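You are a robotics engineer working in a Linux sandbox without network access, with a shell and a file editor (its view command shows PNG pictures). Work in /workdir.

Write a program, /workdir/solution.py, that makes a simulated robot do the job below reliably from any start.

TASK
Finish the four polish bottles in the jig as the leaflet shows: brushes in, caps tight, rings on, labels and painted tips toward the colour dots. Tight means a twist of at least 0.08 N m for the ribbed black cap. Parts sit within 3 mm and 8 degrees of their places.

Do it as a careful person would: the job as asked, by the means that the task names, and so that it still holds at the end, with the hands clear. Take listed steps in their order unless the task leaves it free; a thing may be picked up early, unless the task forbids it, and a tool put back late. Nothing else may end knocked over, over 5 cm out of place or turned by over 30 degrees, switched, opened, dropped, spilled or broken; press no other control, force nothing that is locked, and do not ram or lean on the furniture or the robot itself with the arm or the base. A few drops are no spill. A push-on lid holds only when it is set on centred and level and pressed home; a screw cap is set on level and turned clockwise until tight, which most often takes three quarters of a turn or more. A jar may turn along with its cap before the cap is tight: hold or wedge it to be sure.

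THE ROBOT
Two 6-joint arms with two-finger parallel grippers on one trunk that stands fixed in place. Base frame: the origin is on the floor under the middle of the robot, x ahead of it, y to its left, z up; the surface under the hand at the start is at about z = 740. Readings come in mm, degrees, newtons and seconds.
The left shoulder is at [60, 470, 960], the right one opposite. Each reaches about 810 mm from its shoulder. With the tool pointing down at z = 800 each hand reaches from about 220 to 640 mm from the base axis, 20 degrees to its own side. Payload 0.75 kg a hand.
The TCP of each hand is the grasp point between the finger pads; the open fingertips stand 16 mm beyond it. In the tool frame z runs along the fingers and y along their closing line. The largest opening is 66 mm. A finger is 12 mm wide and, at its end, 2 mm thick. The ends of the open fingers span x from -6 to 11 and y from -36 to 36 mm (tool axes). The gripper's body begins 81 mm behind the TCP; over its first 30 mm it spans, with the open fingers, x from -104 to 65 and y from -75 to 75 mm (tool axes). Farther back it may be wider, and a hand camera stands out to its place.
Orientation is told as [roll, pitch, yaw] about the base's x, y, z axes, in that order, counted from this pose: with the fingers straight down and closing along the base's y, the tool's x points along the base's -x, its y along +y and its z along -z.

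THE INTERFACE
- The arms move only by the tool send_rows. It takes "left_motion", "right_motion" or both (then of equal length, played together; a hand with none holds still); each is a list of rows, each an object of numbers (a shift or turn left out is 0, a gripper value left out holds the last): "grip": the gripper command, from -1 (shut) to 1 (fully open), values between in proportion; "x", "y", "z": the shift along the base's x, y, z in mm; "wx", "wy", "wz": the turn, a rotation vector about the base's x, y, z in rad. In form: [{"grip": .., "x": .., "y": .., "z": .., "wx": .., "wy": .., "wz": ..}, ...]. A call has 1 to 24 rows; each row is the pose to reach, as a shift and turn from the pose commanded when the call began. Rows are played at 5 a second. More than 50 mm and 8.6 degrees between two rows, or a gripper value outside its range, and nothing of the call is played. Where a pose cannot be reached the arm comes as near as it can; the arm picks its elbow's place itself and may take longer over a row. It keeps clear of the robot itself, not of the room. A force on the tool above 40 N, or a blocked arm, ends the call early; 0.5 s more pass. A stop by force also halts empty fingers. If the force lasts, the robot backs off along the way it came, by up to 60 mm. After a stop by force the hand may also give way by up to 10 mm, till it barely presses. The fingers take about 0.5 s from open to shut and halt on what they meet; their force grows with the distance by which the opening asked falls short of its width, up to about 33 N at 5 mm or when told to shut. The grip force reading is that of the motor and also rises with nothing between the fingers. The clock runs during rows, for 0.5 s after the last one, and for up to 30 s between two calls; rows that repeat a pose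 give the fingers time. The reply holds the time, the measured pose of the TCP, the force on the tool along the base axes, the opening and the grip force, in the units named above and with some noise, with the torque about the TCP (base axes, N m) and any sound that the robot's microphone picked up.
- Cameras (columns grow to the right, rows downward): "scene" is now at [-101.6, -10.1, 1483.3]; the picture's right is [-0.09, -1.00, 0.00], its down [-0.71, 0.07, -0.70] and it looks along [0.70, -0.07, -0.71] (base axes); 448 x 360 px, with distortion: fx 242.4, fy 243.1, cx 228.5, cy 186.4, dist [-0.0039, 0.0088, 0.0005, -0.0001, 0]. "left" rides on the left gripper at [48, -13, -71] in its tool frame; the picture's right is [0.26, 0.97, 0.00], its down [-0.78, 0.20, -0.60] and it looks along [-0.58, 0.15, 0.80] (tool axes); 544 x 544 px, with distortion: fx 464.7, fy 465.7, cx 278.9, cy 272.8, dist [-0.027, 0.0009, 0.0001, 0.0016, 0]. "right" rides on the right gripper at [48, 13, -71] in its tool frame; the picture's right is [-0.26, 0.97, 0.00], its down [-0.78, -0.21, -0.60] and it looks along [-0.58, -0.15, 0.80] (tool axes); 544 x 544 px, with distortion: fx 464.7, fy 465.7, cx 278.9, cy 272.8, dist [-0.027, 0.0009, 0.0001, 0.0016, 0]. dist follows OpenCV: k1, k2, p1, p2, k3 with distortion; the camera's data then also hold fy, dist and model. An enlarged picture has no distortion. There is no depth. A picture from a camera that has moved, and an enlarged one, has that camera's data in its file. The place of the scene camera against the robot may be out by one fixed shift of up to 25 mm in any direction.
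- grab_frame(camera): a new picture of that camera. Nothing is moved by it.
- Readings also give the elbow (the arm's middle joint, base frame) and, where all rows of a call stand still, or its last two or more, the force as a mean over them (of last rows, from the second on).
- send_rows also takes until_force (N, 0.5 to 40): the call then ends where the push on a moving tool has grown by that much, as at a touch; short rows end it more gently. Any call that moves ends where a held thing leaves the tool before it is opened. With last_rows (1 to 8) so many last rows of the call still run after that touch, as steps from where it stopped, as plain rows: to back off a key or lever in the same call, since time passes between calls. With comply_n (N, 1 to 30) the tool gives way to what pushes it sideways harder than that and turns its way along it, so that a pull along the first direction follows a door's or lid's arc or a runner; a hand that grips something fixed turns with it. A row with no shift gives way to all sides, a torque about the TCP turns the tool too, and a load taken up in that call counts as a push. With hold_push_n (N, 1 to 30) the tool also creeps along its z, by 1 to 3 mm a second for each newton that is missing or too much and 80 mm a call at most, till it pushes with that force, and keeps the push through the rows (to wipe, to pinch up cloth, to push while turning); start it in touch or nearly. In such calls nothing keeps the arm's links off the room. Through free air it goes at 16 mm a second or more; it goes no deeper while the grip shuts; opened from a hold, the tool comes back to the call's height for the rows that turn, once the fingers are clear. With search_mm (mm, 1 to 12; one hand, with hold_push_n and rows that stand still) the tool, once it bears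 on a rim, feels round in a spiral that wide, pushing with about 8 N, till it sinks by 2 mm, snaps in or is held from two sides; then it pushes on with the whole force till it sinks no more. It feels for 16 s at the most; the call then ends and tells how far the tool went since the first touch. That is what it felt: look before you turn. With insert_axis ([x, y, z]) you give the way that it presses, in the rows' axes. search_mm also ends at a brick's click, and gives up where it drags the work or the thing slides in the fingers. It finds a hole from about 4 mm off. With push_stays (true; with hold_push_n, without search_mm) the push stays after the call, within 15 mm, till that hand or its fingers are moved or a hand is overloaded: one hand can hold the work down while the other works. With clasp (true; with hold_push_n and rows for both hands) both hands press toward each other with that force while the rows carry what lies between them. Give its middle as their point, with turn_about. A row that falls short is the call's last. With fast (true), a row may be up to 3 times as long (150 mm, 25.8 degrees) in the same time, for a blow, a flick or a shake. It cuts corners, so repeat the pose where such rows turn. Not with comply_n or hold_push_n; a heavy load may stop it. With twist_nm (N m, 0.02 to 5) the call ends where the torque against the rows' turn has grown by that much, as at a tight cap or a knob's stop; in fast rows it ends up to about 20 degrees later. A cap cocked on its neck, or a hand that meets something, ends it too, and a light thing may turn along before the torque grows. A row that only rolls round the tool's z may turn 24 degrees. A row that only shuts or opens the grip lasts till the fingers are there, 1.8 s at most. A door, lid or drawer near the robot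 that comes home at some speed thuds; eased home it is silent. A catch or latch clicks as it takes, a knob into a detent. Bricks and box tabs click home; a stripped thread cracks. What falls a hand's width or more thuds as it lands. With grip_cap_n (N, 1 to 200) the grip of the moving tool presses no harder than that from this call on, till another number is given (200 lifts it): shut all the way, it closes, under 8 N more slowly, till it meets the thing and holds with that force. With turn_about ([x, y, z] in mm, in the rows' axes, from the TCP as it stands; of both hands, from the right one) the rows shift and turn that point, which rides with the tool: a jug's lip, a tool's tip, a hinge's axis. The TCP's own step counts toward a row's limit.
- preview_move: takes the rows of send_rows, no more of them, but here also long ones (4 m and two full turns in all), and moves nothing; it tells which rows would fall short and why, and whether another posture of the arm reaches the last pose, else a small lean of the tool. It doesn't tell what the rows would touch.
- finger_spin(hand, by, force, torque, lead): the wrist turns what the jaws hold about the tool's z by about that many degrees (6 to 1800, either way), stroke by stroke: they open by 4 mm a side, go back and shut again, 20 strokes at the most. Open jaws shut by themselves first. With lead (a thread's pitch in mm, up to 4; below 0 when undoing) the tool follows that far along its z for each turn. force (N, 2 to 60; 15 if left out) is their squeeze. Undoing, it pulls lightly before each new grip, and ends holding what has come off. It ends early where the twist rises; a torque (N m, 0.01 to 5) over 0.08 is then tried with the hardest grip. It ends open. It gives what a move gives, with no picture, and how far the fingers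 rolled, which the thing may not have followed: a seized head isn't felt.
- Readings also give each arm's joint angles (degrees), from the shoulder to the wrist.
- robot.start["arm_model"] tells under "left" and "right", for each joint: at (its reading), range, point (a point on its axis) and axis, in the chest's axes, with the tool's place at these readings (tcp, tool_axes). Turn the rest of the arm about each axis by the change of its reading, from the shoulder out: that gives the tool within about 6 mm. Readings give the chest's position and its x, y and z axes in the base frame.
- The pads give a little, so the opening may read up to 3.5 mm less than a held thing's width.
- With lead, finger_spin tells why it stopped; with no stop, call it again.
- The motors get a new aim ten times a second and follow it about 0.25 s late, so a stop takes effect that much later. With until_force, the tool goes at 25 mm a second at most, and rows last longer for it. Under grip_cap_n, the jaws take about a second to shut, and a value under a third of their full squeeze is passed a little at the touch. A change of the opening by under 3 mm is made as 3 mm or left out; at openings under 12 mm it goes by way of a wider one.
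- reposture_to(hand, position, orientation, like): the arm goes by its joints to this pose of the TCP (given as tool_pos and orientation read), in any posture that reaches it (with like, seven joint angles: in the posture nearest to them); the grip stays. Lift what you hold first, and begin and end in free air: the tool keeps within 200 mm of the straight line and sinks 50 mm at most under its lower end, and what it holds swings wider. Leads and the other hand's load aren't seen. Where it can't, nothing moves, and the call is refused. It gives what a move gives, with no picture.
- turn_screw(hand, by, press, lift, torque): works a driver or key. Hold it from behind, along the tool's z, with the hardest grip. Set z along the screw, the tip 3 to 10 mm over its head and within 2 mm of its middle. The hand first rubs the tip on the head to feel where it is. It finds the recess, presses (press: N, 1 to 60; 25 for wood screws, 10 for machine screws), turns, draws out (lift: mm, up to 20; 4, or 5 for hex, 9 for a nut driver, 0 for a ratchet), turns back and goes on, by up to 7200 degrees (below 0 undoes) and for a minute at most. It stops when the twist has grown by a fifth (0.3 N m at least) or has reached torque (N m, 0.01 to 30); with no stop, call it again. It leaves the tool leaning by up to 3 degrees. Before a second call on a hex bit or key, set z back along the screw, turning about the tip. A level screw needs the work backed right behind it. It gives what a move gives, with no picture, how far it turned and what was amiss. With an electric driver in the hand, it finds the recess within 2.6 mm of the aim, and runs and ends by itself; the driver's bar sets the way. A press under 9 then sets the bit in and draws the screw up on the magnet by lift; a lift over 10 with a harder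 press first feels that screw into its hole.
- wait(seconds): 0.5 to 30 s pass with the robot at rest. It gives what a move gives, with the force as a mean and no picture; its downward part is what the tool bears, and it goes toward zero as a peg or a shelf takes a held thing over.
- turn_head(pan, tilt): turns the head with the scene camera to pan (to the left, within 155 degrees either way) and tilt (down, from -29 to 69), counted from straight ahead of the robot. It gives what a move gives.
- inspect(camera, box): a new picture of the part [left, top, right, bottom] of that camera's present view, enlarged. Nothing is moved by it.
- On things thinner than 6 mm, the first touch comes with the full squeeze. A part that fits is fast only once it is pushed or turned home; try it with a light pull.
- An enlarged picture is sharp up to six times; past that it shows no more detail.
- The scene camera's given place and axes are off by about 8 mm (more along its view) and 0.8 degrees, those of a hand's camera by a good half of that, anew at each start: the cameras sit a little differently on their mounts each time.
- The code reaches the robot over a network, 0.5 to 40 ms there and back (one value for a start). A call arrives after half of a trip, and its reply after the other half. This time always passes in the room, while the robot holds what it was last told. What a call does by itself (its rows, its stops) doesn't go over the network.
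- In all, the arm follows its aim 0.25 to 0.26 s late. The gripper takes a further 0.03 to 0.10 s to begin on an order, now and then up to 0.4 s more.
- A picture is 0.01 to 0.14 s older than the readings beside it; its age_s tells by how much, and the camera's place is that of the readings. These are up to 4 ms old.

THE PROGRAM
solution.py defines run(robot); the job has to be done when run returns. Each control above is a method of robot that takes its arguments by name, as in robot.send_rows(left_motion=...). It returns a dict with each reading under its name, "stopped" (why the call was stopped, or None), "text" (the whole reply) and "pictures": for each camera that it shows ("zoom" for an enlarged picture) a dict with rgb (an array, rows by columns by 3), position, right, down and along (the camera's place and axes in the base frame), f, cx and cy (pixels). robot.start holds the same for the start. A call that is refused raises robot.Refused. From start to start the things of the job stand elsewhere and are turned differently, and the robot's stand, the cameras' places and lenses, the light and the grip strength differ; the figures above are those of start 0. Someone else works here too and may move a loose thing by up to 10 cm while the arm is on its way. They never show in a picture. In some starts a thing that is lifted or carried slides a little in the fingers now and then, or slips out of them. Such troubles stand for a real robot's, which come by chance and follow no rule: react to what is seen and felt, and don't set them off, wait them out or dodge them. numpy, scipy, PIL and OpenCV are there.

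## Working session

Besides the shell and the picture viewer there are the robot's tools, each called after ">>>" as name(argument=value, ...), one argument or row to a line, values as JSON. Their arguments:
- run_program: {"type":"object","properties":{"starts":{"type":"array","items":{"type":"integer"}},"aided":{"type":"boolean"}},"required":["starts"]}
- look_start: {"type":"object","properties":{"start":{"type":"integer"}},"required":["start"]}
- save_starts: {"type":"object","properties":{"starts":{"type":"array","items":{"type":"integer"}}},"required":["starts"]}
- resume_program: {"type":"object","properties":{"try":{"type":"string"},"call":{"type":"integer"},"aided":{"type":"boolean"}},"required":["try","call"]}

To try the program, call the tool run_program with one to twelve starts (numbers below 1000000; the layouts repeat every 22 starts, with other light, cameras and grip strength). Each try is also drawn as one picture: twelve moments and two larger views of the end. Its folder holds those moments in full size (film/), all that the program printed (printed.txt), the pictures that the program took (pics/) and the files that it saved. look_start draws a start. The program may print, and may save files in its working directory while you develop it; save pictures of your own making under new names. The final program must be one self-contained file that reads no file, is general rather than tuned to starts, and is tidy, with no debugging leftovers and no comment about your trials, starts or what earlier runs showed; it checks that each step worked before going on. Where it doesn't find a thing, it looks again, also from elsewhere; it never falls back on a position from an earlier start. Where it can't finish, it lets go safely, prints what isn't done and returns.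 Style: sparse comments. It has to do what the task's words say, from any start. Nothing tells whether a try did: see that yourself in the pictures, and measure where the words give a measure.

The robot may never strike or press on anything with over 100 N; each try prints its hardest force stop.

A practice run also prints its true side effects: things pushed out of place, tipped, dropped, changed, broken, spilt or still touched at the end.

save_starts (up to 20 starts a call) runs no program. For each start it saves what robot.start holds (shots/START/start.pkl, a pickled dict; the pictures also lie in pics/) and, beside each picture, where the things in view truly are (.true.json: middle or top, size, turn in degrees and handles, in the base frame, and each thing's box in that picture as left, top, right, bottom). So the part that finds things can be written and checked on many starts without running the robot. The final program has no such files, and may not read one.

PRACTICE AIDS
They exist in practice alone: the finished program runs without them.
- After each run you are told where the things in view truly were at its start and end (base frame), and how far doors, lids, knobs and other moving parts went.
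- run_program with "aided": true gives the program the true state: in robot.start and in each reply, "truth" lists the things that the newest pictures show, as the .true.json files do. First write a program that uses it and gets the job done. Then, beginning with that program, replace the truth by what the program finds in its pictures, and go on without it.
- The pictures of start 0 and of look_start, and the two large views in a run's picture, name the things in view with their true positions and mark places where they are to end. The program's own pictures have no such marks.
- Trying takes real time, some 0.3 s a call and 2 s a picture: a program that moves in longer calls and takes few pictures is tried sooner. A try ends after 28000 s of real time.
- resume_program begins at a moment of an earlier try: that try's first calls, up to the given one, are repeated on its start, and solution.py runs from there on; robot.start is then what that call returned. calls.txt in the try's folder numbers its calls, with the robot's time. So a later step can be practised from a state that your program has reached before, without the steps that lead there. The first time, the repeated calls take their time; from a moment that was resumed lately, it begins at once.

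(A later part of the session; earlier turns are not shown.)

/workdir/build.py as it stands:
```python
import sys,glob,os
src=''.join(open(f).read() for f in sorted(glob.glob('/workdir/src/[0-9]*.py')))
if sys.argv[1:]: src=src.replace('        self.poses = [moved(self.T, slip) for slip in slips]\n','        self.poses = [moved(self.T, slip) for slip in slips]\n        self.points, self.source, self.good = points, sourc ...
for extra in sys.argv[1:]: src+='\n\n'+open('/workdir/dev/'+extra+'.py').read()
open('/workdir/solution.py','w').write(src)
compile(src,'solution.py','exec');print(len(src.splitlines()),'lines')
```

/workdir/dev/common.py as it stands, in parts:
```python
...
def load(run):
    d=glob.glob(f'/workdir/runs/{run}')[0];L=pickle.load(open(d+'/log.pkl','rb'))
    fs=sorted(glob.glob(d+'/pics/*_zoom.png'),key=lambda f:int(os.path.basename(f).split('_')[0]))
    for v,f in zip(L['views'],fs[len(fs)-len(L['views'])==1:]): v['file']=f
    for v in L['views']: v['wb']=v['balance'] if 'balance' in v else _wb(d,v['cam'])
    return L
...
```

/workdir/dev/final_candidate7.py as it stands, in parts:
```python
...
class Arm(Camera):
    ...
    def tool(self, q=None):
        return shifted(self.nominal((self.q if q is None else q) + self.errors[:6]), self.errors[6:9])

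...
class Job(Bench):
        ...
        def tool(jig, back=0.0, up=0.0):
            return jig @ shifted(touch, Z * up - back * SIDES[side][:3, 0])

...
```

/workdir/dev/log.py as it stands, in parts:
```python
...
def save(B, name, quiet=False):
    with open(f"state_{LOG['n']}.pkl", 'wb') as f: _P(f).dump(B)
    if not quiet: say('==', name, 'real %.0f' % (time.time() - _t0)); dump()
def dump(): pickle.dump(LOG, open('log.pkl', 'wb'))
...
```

View /workdir/m1.png

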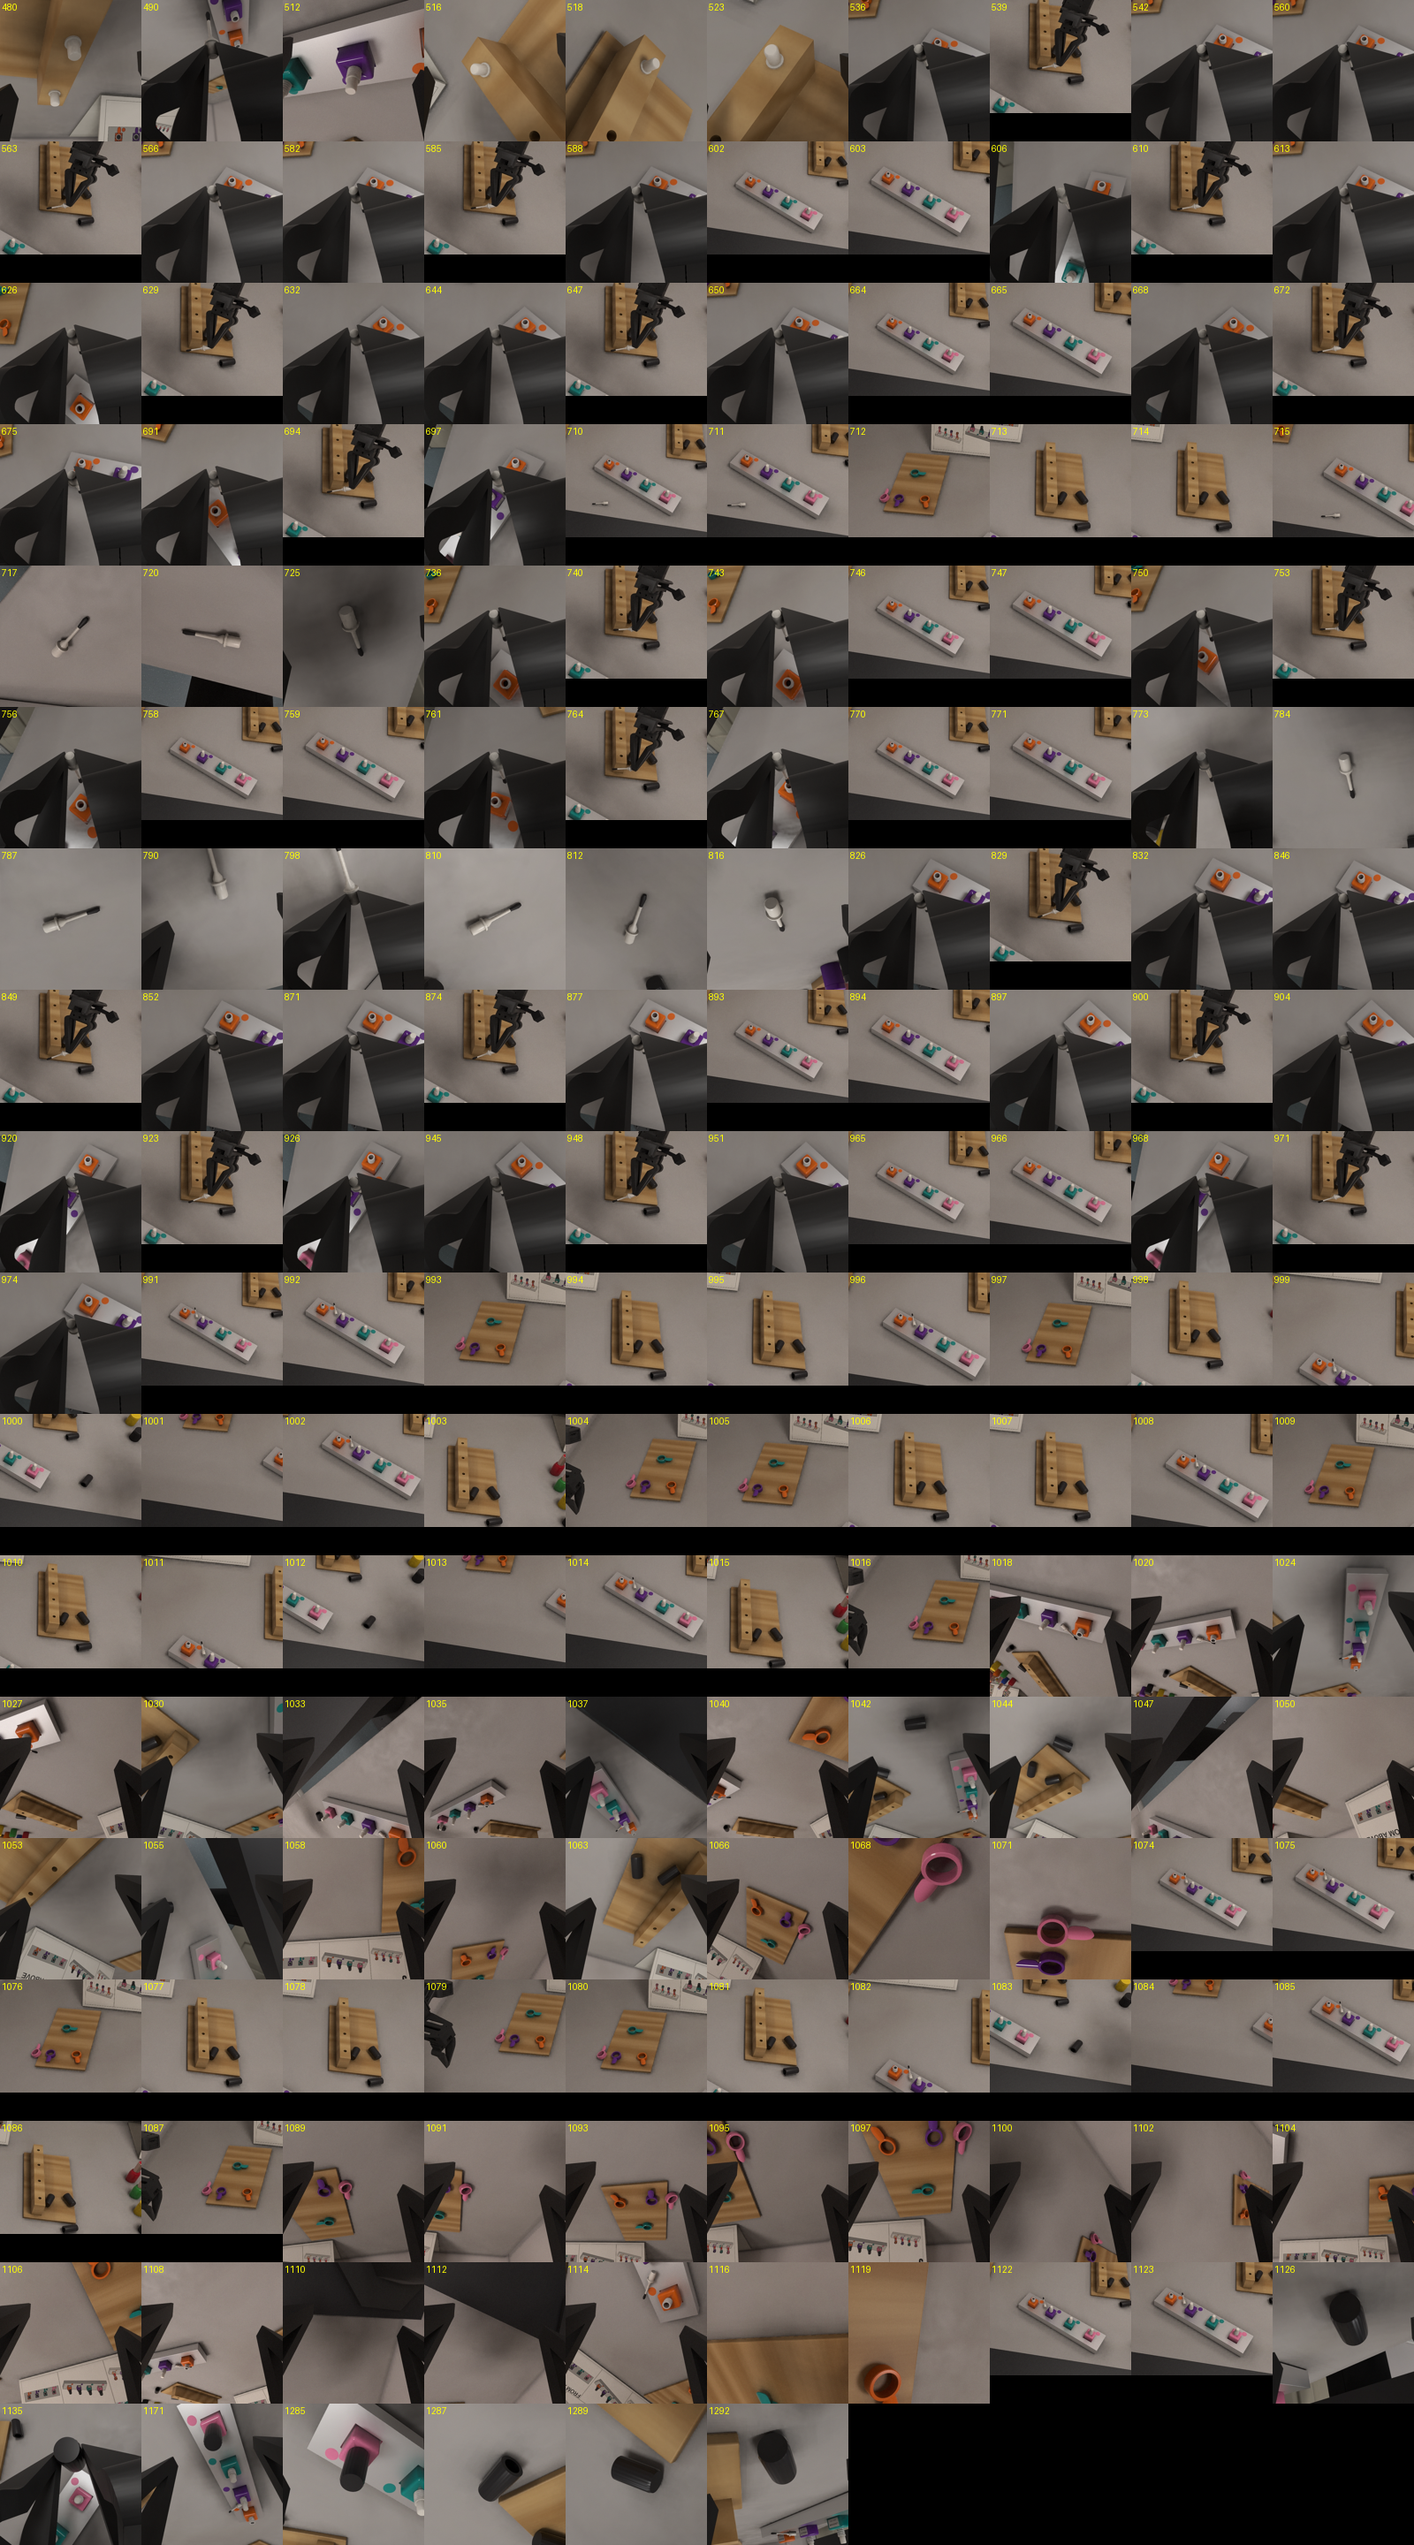

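```bash
cd /workdir && python3 - <<'EOF'
from PIL import Image,ImageDraw
import glob
M=Image.new('RGB',(1600,1200))
for i,n in enumerate([523,536,539,563,736,740,826,829,974,992,1114,999]):
    f=glob.glob(f'runs/077_start2526/pics/{n}_*.png')[0]
    im=Image.open(f).convert('RGB'); im.thumbnail((400,400)); r,c=divmod(i,4); M.paste(im,(c*400,r*400)); ImageDraw.Draw(M).text((c*400+2,r*400+2),str(n),fill=(255,255,0))
M.save('m2.png')
EOF
sed -n 1872,1975p solution.py; grep -n "def detect" -A75 solution.py; grep -n "def at_rest" -B2 -A40 solution.py | head -5
```

```text
    def seek(self, view, shape, most):
        """Adds things of that shape where the picture has patches of its tone that nothing known accounts for."""
        tried, found = [], []
        thick = int(10 * view.scale(view.on_level(view.size / 2, TABLE))) if shape is CAP else 1
        tone, least, largest, span = ("black", 12, 130, 0) if shape is BRUSH else (shape.tone, 110, 5000, 24)
        for _ in range(most):
            known = [apply(body.T, solid.points) for body in self.parts for solid in body.shape.solids
                     if tone in (solid.tone, "black")]
            known += [apply(self.jig.T, mark.points) for mark in JIG.marks[1:]]
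            uv, area = view.blobs(tone, 12, known, thick)
            places = view.on_level(uv, TABLE + 18)
            size = area / view.scale(places) ** 2
            inside = np.all((places[:, :2] > self.limits[0]) & (places[:, :2] < self.limits[1]), 1)
            for place in places[inside & (size > least) & (size < largest)]:
                if all(norm(place - other) > 4 for other, _ in tried):
                    tried.append((place, detect([view], shape, place, span, self.things(), self.supports())))
            fits = [fit for _, fit in tried if fit and fit.score > 0.5 and fit.count > 25 and not mere_shadow(view, fit)
                    and view.shows(view.project(apply(fit.T, shape.surface))).mean() > 0.7
                    and all(norm(fit.T[:3, 3] - part.at) > 15 for part in self.parts + self.disproved
                            if (part.kind, part.colour) == (shape.name, shape.tone))]
            if not fits:
                break
            found.append(Part(shape, max(fits, key=lambda fit: fit.score).T))
            self.parts.append(found[-1])
        return found

    def missing(self, kind=None):
        """Shapes of the things not yet found, with their numbers."""
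        wanted = [(shape_of(kind, slot), 1) for kind in ("bottle", "ring") for slot in range(4)]
        wanted += [(CAP, 4), (BRUSH, 4)]
        counts = [(shape, count - sum((part.kind, part.colour) == (shape.name, shape.tone) for part in self.parts))
                  for shape, count in wanted]
        return [(shape, count) for shape, count in counts if count > 0 and kind in (None, shape.name)]

    def survey(self, kind=None):
        """Looks over the table till all the things, or those of one kind, are found."""
        self.find_boards()
        left, right = (board.at[:2] for board in self.boards)
        tiles = [left, right - (40, 20), (560, 30), (340, -230), (340, 270), (320, 20), (660, -260), (600, 430)]
        for at in [self.lost] * (self.lost is not None) + tiles:
            wanted = self.missing(kind)
            view = wanted and self.overlook((*at, TABLE + 15), 165)
            for shape, count in wanted:
                self.seek(view, shape, count)
        for board, kinds in zip(self.boards, (("bottle", "ring"), ("cap",))):
            wanted = [(shape, count) for shape, count in self.missing(kind) if shape.name in kinds]
            view = wanted and self.scan(board.at)
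            for shape, count in wanted:
                self.seek(view, shape, count)

    def search(self, kind):
        """Looks for things of one kind with the hands' cameras, first around the place where one was lost."""
        places = grid((220, 370, 510, 650), range(-350, 491, 140), [TABLE + 10])
        if self.lost is not None:
            places = np.vstack([np.r_[self.lost, TABLE + 10], places[np.argsort(norm(places[:, :2] - self.lost))]])
        wanted = self.missing(kind)
        for at in places:
            view = self.scan(at)
            if any([self.seek(view, shape, count) for shape, count in wanted]):
                return

    def reconsider(self, kind):
        """Looks once more, also at the places where a close look has found nothing."""
        self.disproved = []
        self.survey(kind)

    def locate(self, part):
        """Measures a loose part from two or more sides, till its label or its open end is known."""
        arm, shape, views = self.nearer(part.at), part.shape, []
        others, signs, fit = self.things(part), np.zeros(4), None
        for _ in range(4):
            wanted = None
            if not part.oriented and fit:
                wanted = (np.array([-quarter(part.T, k)[:3, 1] for k in range(4) if signs[k] > -0.5])
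                          if part.kind == "bottle" else np.outer((-1, 1), part.T[:3, 2]))
                if len(views) >= 2 and wanted[:, 2].max() < -0.5:
                    break
            views.insert(0, self.watch(arm, part, views, wanted))
            self.sight_boards(views[0])
            span = 8 if fit else 16
            fit = (detect_racked(views, part.at, span, self.boards[1]) if part.racked
                   else detect(views, shape, part.at, span, others, self.supports(), [part.T]))
            if not fit or fit.score < 0.4:
                fit = None
                if len(views) >= 2:
                    break
                continue
            if part.racked:
                step = fit.T[:3, 3] - part.at
                for body in [self.boards[1]] + [other for other in self.parts if other.racked]:
                    body.T = shifted(body.T, step * (1, 1, 0))
            part.T, part.oriented = fit.T, part.kind in ("ring", "brush")
            signs = self.orient(part, views, fit.poses)
            if len(views) >= 2 and part.oriented and fit.score > 0.6:
                break
        if not fit or fit.score < 0.5:
            self.parts.remove(part)
            self.disproved.append(part)
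            self.lost = part.at[:2]
            raise Trouble(f"the {part.kind} is not where it was seen")
        part.located, part.views = True, views

    def orient(self, part, views, poses):
        """Turns the part's frame to where the pictures show the label or the open end."""
666:def detect_racked(views, at, span, board):
667-    """The best fit of a brush that hangs in the rack near a point."""
668-    def fit_at(start, views):
669-        rack = Body(board.shape, shifted(board.T, start - at))
670-        return Fit(views, BRUSH, pose(start), spread(5, 5, 1.5, 0.7, 0.7, 1), [rack], 3.5)
671-
672-    steps = np.linspace(-span, span, span // 3 + 1)
673-    best = max((fit_at(at + d, views[:1]) for d in grid(steps, steps, [0])), key=lambda fit: fit.score)
674-    return fit_at(best.T[:3, 3], views)
675-
676-
677-def floor_at(point, supports):
678-    for body in supports:
679-        solid = body.shape.solids[0]
680-        if solid.distance(np.r_[apply(inv(body.T), point)[:2], solid.centre[2]]) < 0:
681-            return body.at[2]
682-    return TABLE
683-
684-
685:def detect_fallen(views, at, span, others, supports, last):
686-    """The best fit of a brush that lies near a point with its bristles on a dark speck, or None."""
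687-    view, fits = views[0], []
688-    for speck in view.blobs("black", 6)[0]:
689-        for floor in {TABLE} | {body.at[2] for body in supports}:
690-            tip = view.on_level(speck, floor + 2.4)
691-            if norm((tip - at)[:2]) < span + 22 and floor_at(tip, supports) == floor:
692-                fits += [Fit([view], BRUSH, pose(tip - R @ BRISTLES, R), spread(2, 2, 1, 4, 4, 4), others, 2.5)
693-                         for R in BRUSH.attitudes]
694-    starts = [fit.T for fit in sorted(fits, key=lambda fit: -fit.score)[:2]]
695-    starts += [shifted(T, d) for T in last for d in grid((-4, 0, 4), (-4, 0, 4), [0])]
696-    fits = [Fit(views, BRUSH, T, spread(4, 4, 2, 6, 6, 6), others, 2.5) for T in starts]
697-    for fit in fits:
698-        bristles = apply(fit.T, BRISTLES + np.outer(range(-3, 4), Z))
699-        dark = max(sample(seen.tone("black"), seen.project(bristles)[None]).mean() for seen in views)
700-        fit.score = (fit.score + 0.08) * ramp(dark, 0.1, 0.5) * ramp(fit.count, 45, 75)
701-    return max(fits, key=lambda fit: fit.score, default=None)
702-
703-
704-def levelled(shape, T, within=10):
705-    """The pose made exactly upright or lying if it nearly is, else None."""
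706-    R = T[:3, :3]
707-    axes = {"bottle": (X, -X, Y, -Y, Z), "ring": (Z, -Z), "cap": (Z, -Z, unit(R[2] * (1, 1, 0)))}.get(shape.name, ())
708-    for axis in axes:
709-        tilt = angle(R @ axis, Z)
710-        if tilt < within and norm(axis) > 0:
711-            return pose(T[:3, 3], turn(unit(np.cross(R @ axis, Z)) * tilt) @ R)
712-    return None
713-
714-
715-def grounded(shape, T, eye, floor):
716-    """The pose slid along the line of sight till the thing touches that level."""
717-    ray = T[:3, 3] - eye
718-    return shifted(T, ray / ray[2] * (floor - apply(T, shape.points)[:, 2].min()))
719-
720-
721-def at_rest(views, shape, T, others, supports, reach):
722-    """Fits of a thing that lies level or leans on something, marked down as far as they are unlikely."""
723-    def nearest(fit):
724-        filled = apply(fit.T, shape.surface)
725-        return min([solid.distance(apply(inv(body.T), filled)).min()
726-                    for body in supports for solid in body.shape.solids], default=9.0)
727-
728-    level, eye = levelled(shape, T), views[0].eye
729-    fits = []
730-    if level is not None:
731-        for floor in {TABLE} | {body.at[2] for body in supports}:
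732-            guess = grounded(shape, level, eye, floor)
733-            if any(floor_at(guess[:3, 3] + d, supports) == floor for d in circle(4, 0, 4)):
734-                fits.append(Fit(views, shape, guess, spread(6, 6, 1, 0.4, 0.4, 10), others, reach + 1))
735-    if level is None or angle(level[:3, 2], T[:3, 2]) > 3:
736-        fit = Fit(views, shape, grounded(shape, T, eye, TABLE), spread(8, 8, 3, 10, 10, 12), others, reach)
737-        fit = Fit(views, shape, grounded(shape, fit.T, eye, TABLE), spread(6, 6, 1.5, 8, 8, 8), others, 1.5, fit.T)
738-        fit.score -= 0.03 + 0.07 * ramp(nearest(fit), 2, 5)
739-        fits.append(fit)
740-    for fit in fits:
741-        fit.score -= 0.2 * ramp(-nearest(fit), 2.5, 6) + 0.05 * (shape.name == "ring" and fit.T[2, 2] < 0.5)
742-    return fits
743-
744-
745-def proposals(view, shape, at, span, others, count):
746-    """Poses near a point in which the shape covers the most of its tone."""
747-    half = int(shape.radius * 1.15 + 2)
748-    size = 2 * (half + int(span)) + 1
749-    patch = View(np.zeros((size, size, 3), np.uint8), norm(at - view.eye), (size // 2, size // 2),
750-                 pose(view.eye, frame_with_z(at - view.eye, view.T[:3, 0])))
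751-    pixels = grid(range(size), range(size))[:, ::-1]
752-    rays = patch.rays(pixels)
753-    uv = view.project(view.eye + 100 * rays).reshape(size, size, 2)
754-    blur = max(0.4 * view.scale(at), 0.3)
755-    own, white = (sample(cv2.GaussianBlur(view.tone(name), (0, 0), blur), uv) for name in (shape.tone, "white"))
756-    if shape.name == "cap":
757-        own = cv2.morphologyEx(own, cv2.MORPH_CLOSE, np.ones((4, 4)))
758-    if shape.name == "bottle":
759-        own = np.maximum(own, white * cv2.morphologyEx(own, cv2.MORPH_CLOSE, np.ones((17, 17))) * 0.6)
760-    tones = np.full(len(rays), shape.tone, object)
--
806:def detect(views, shape, at, span, others, supports, last=()):
807-    """The best fit of a thing that rests near a point or in one of its last poses, or None."""
808-    if shape is BRUSH:
809-        return detect_fallen(views, at, span, others, supports, last)
810-    fits = []
811-    for view in views[:2]:
812-        for T in proposals(view, shape, at, span, others, 5 if shape.name == "bottle" else 3):
813-            tries = at_rest([view], shape, T, others, supports, 3.5)
814-            fits += sorted(tries, key=lambda fit: -fit.score)[:2]
815-    starts = []
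816-    for fit in sorted(fits, key=lambda fit: -fit.score):
817-        if fit.score > 0.2 and len(starts) < 6 and all(differ(shape, fit.T, T) for T in starts):
818-            starts.append(fit.T)
819-    if shape.name == "cap":
820-        starts = starts[:3] + [T @ pose(Z * along) for T in starts[:1] for along in (-5, 5)]
821-        starts += [turned_over(T) for T in starts]
822-    fits = [fit for T in starts + list(last) for fit in at_rest(views, shape, T, others, supports, 3.0)]
823-    seats = [body.T @ pose(seat) for body in supports if body.shape is JIG for seat in BOTTLE_SEATS]
824-    for seat in seats:
825-        away = norm((seat[:3, 3] - at)[:2]) - span
826-        if shape.name == "bottle" and away < 10:
827-            fits.append(Fit(views, shape, seat, spread(4, 4, 2, 1, 1, 3), others, 5))
828-        if shape.name == "ring" and away < 40:
829-            seated = [seat @ flat(0, 0, SEATS["ring"], spin) for spin in around(12)]
830-            fits.append(max((Fit(views, shape, T, spread(3, 3, 3, 3, 3, 12), others)
831-                             for T in seated + perches(seated[0])), key=lambda fit: fit.evidence))
832-    return max(fits, key=lambda fit: fit.score, default=None)
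833-
834-
835-def mere_shadow(view, fit):
836-    """Whether what has been taken for a cap is too light to be one."""
837-    values = sample(view.smooth.max(2), view.project(apply(fit.T, 0.7 * CAP.surface))[None])
838-    return fit.shape is CAP and np.percentile(values, 25) > 51
839-
840-
841-def patch_values(view, image, T, points, facing, others):
842-    """The picture's values at those points of a face that show, and how squarely it is seen."""
843-    points = apply(T, points)
844-    uv = view.project(points)
845-    shown = view.shows(uv) & ~hidden(view.eye, points, view.screens + others, grow=1.0)
846-    weight = ramp(unit(view.eye - points.mean(0)) @ T[:3, :3] @ facing, 0.2, 0.45) * ramp(shown.mean(), 0.2, 0.5)
847-    return (np.median(sample(image, uv[None, shown])), weight) if weight else (0.0, 0.0)
848-
849-
850-def quarter(T, count):
851-    return T @ pose(R=turn(Z * 90 * count))
852-
853-
854-def label_signs(view, T, colour, others):
855-    """For each side of a bottle: above 0 where the label shows, below 0 where there is none."""
856-    def values(image, heights):
857-        points = grid(range(-8, 9, 2), [-14], heights)
858-        return np.array([patch_values(view, image, quarter(T, k), points, -Y, others) for k in range(4)]).T
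859-
860-    middle, low = range(-4, 6), range(-19, -9)
861-    (own, weight), (white, _) = values(view.tone(colour), middle), values(view.tone("white"), middle)
862-    grey, foot = (values(view.smooth.min(2), heights)[0] for heights in (middle, low))
863-    paler = (values(view.tone(colour), low)[0] > 0.5) * ramp(grey / (foot + 5), 1.2, 1.45)
864-    return weight * np.where(own > 0.6, -1, (own < 0.3) * np.maximum(paler, 0.6 * (white > 0.7)))
865-
866-
867-def bore_signs(view, T, others):
868-    """For the lower and the upper end of a cap: above 0 where the bore shows, below 0 where it is shut."""
869-    view.tone("black")
870-    signs = np.zeros(2)
871-    for k, end in enumerate((-1, 1)):
872-        (inner, weight), (rim, seen) = (
873-            patch_values(view, view.smooth.sum(2), T, lathe(*[(r, 18 * end) for r in radii]), Z * end, others)
874-            for radii in ((2, 3.5, 5), (7.6, 8.2)))
875-        signs[k] = min(weight, seen) * (2 * ramp(inner / max(rim, 1), 0.93, 0.8) - 1)
876-    return signs
877-
878-
879-# ------------------------------------------------------- cameras and arms
880-
881-def picture_pose(picture):
719-
720-
721:def at_rest(views, shape, T, others, supports, reach):
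722-    """Fits of a thing that lies level or leans on something, marked down as far as they are unlikely."""
723-    def nearest(fit):
```

View /workdir/m2.png

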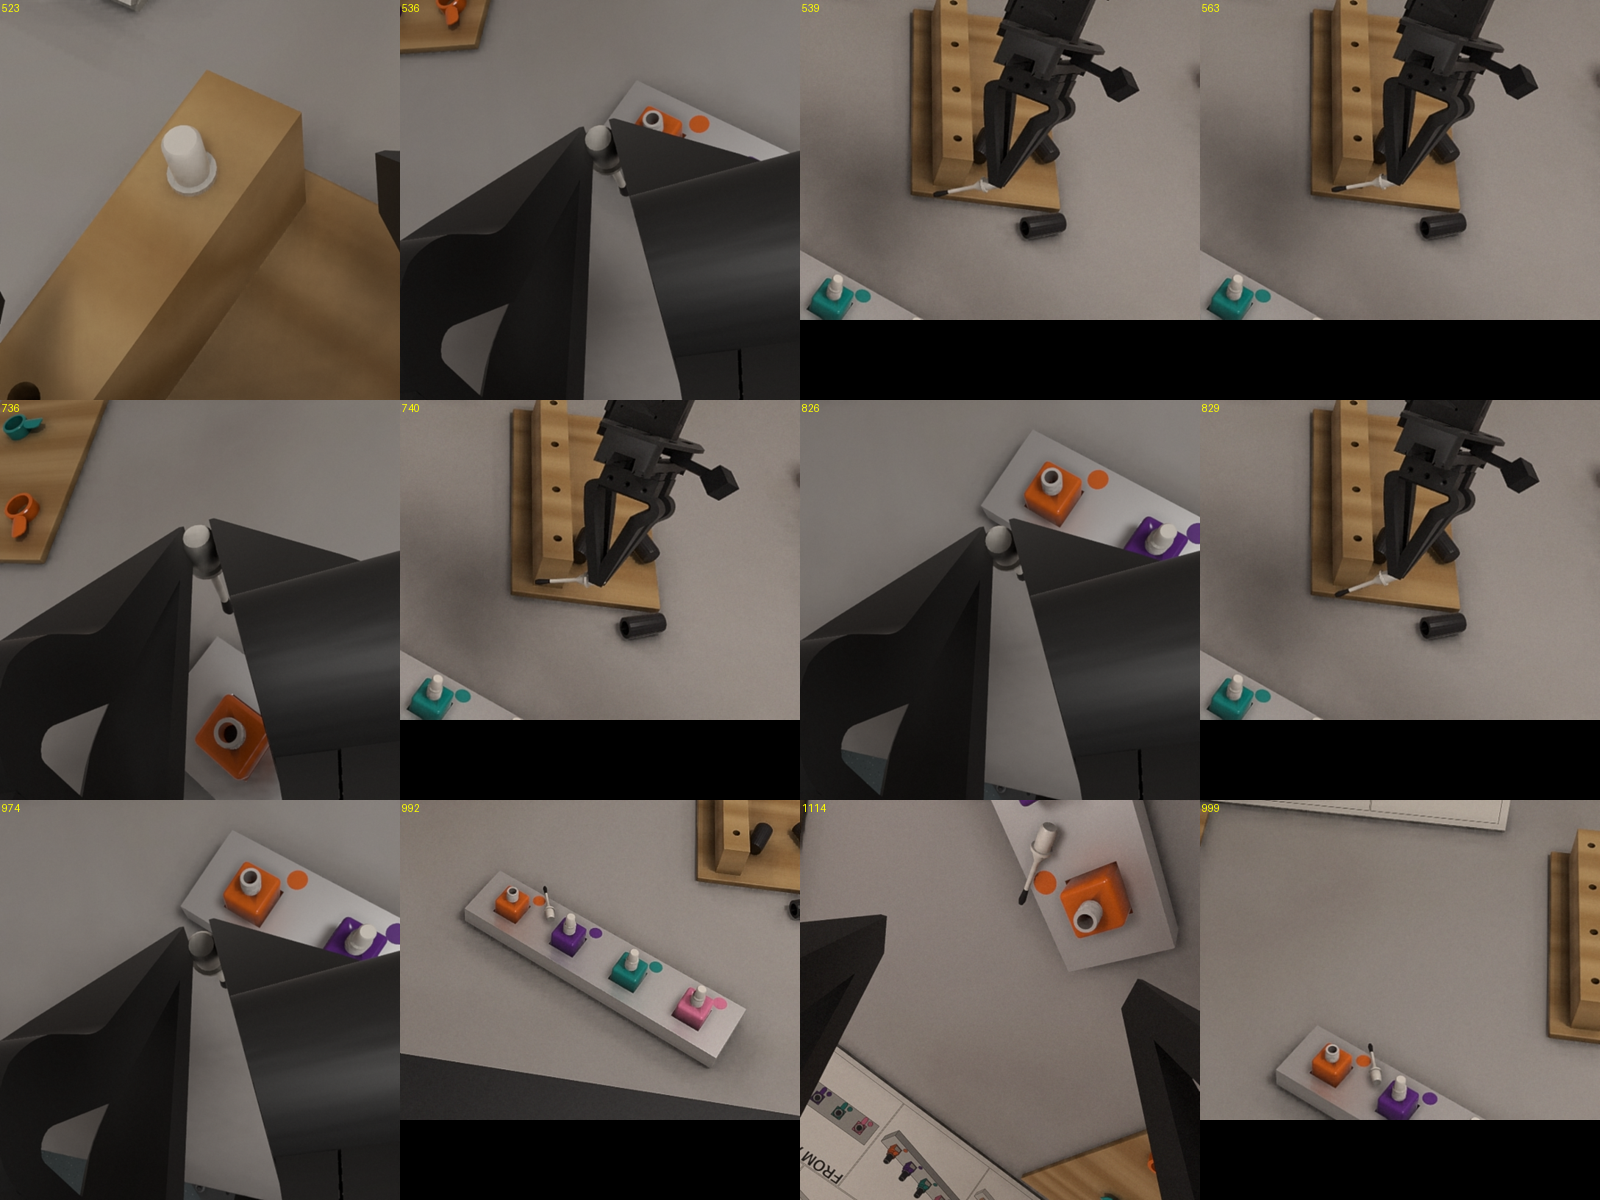

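```bash
cd /workdir && cat > dev/brushonly.py <<'EOF'
STEPS = ("bottle", "brush")
Job.return_jig = lambda self: None
_sl2 = Job.sight_load
def sl2(self, arm, view, *a):
    if arm.load.kind == 'brush':
        pickle.dump(dict(n=LOG['n'], cam=view.camera.name, arm=arm.name, held=arm.held, tool=a[0] if a else arm.tool(), errors=arm.errors, opening=arm.opening, T=view.T, f=view.f, c=view.centre, balance=view.camera.balance, truth=LOG.get('last'), v=view.n), open(f"load_{LOG['n']}.pkl", 'wb'))
    r = _sl2(self, arm, view, *a)
    if not r and arm.load.kind == 'brush':
        LOG['nones'] = LOG.get('nones', 0) + 1; say('  errors', arm.name, arm.errors)
        if LOG['nones'] > 7: dump(); raise SystemExit
    return r
Job.sight_load = sl2
EOF
python3 build.py log trace brushonly; grep -c "sight_load NONE" runs/071_*/log.txt runs/06[89]_*/log.txt 2>/dev/null | grep -v ":0"
```

```text
2785 lines
runs/071_start2420/log.txt:2
runs/071_start2440/log.txt:2
```

>>> run_program(
  starts=[2526],
  aided=true,
)

```text
start 2526: the program ran to its end; ended at 868 s after 483 calls; force stops 0; side effects: none; picture: runs/078_start2526/film.png
truly, at the start (base frame, mm): capping jig middle [593.0, 189.0, 752.0], turned 2.0 degrees; square pink bottle middle [630.0, 441.0, 768.0], turned 135.0 degrees; pink swatch ring middle [551.0, 429.0, 750.0], turned 93.0 degrees; square teal bottle middle [607.0, 335.0, 772.0], turned -121.0 degrees; teal swatch ring middle [659.0, 356.0, 753.0], turned 3.0 degrees; square purple bottle middle [734.0, 281.0, 772.0], turned -21.0 degrees; purple swatch ring middle [530.0, 382.0, 753.0], turned -87.0 degrees; square orange bottle middle [625.0, 277.0, 772.0], turned 97.0 degrees; orange swatch ring middle [530.0,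 329.0, 753.0], turned -65.0 degrees; ribbed black cap middle [518.0, -121.0, 757.0], turned 118.0 degrees; ribbed black cap middle [564.0, -251.0, 758.0], turned 156.0 degrees; ribbed black cap middle [465.0, -244.0, 750.0], turned -159.0 degrees; ribbed black cap middle [551.0, -194.0, 758.0], turned 104.0 degrees; purple powder jar middle [496.0, -505.0, 761.0], turned -90.0 degrees; silver glitter pot middle [501.0, -715.0, 753.0], turned -90.0 degrees; black powder jar middle [496.0, -440.0, 761.0], turned -90.0 degrees
truly, at the end (base frame, mm): capping jig middle [346.0, -10.0, 752.0], turned 68.0 degrees; square pink bottle middle [302.0, -109.0, 773.0], turned 68.0 degrees; pink swatch ring middle [551.0, 429.0, 750.0], turned 93.0 degrees; square teal bottle middle [329.0, -43.0, 773.0], turned 68.0 degrees; teal swatch ring middle [659.0, 356.0, 753.0], turned 3.0 degrees; square purple bottle middle [356.0, 25.0, 773.0], turned 68.0 degrees; bottle brush middle [356.0, 25.0, 785.0], turned -69.0 degrees; purple swatch ring middle [530.0, 382.0, 753.0], turned -87.0 degrees; square orange bottle middle [384.0, 92.0, 773.0], turned 68.0 degrees; bottle brush middle [384.0, 92.0, 785.0], turned -39.0 degrees; orange swatch ring middle [530.0, 329.0, 753.0], turned -65.0 degrees; ribbed black cap middle [311.0, -268.0, 750.0], turned -145.0 degrees; ribbed black cap middle [559.0, -247.0, 758.0], turned 119.0 degrees; ribbed black cap middle [465.0, -244.0, 750.0], turned -159.0 degrees; ribbed black cap middle [547.0, -190.0, 758.0], turned 68.0 degrees; black powder jar middle [496.0, -440.0, 761.0], turned -90.0 degrees
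All four bottles are finished.
```

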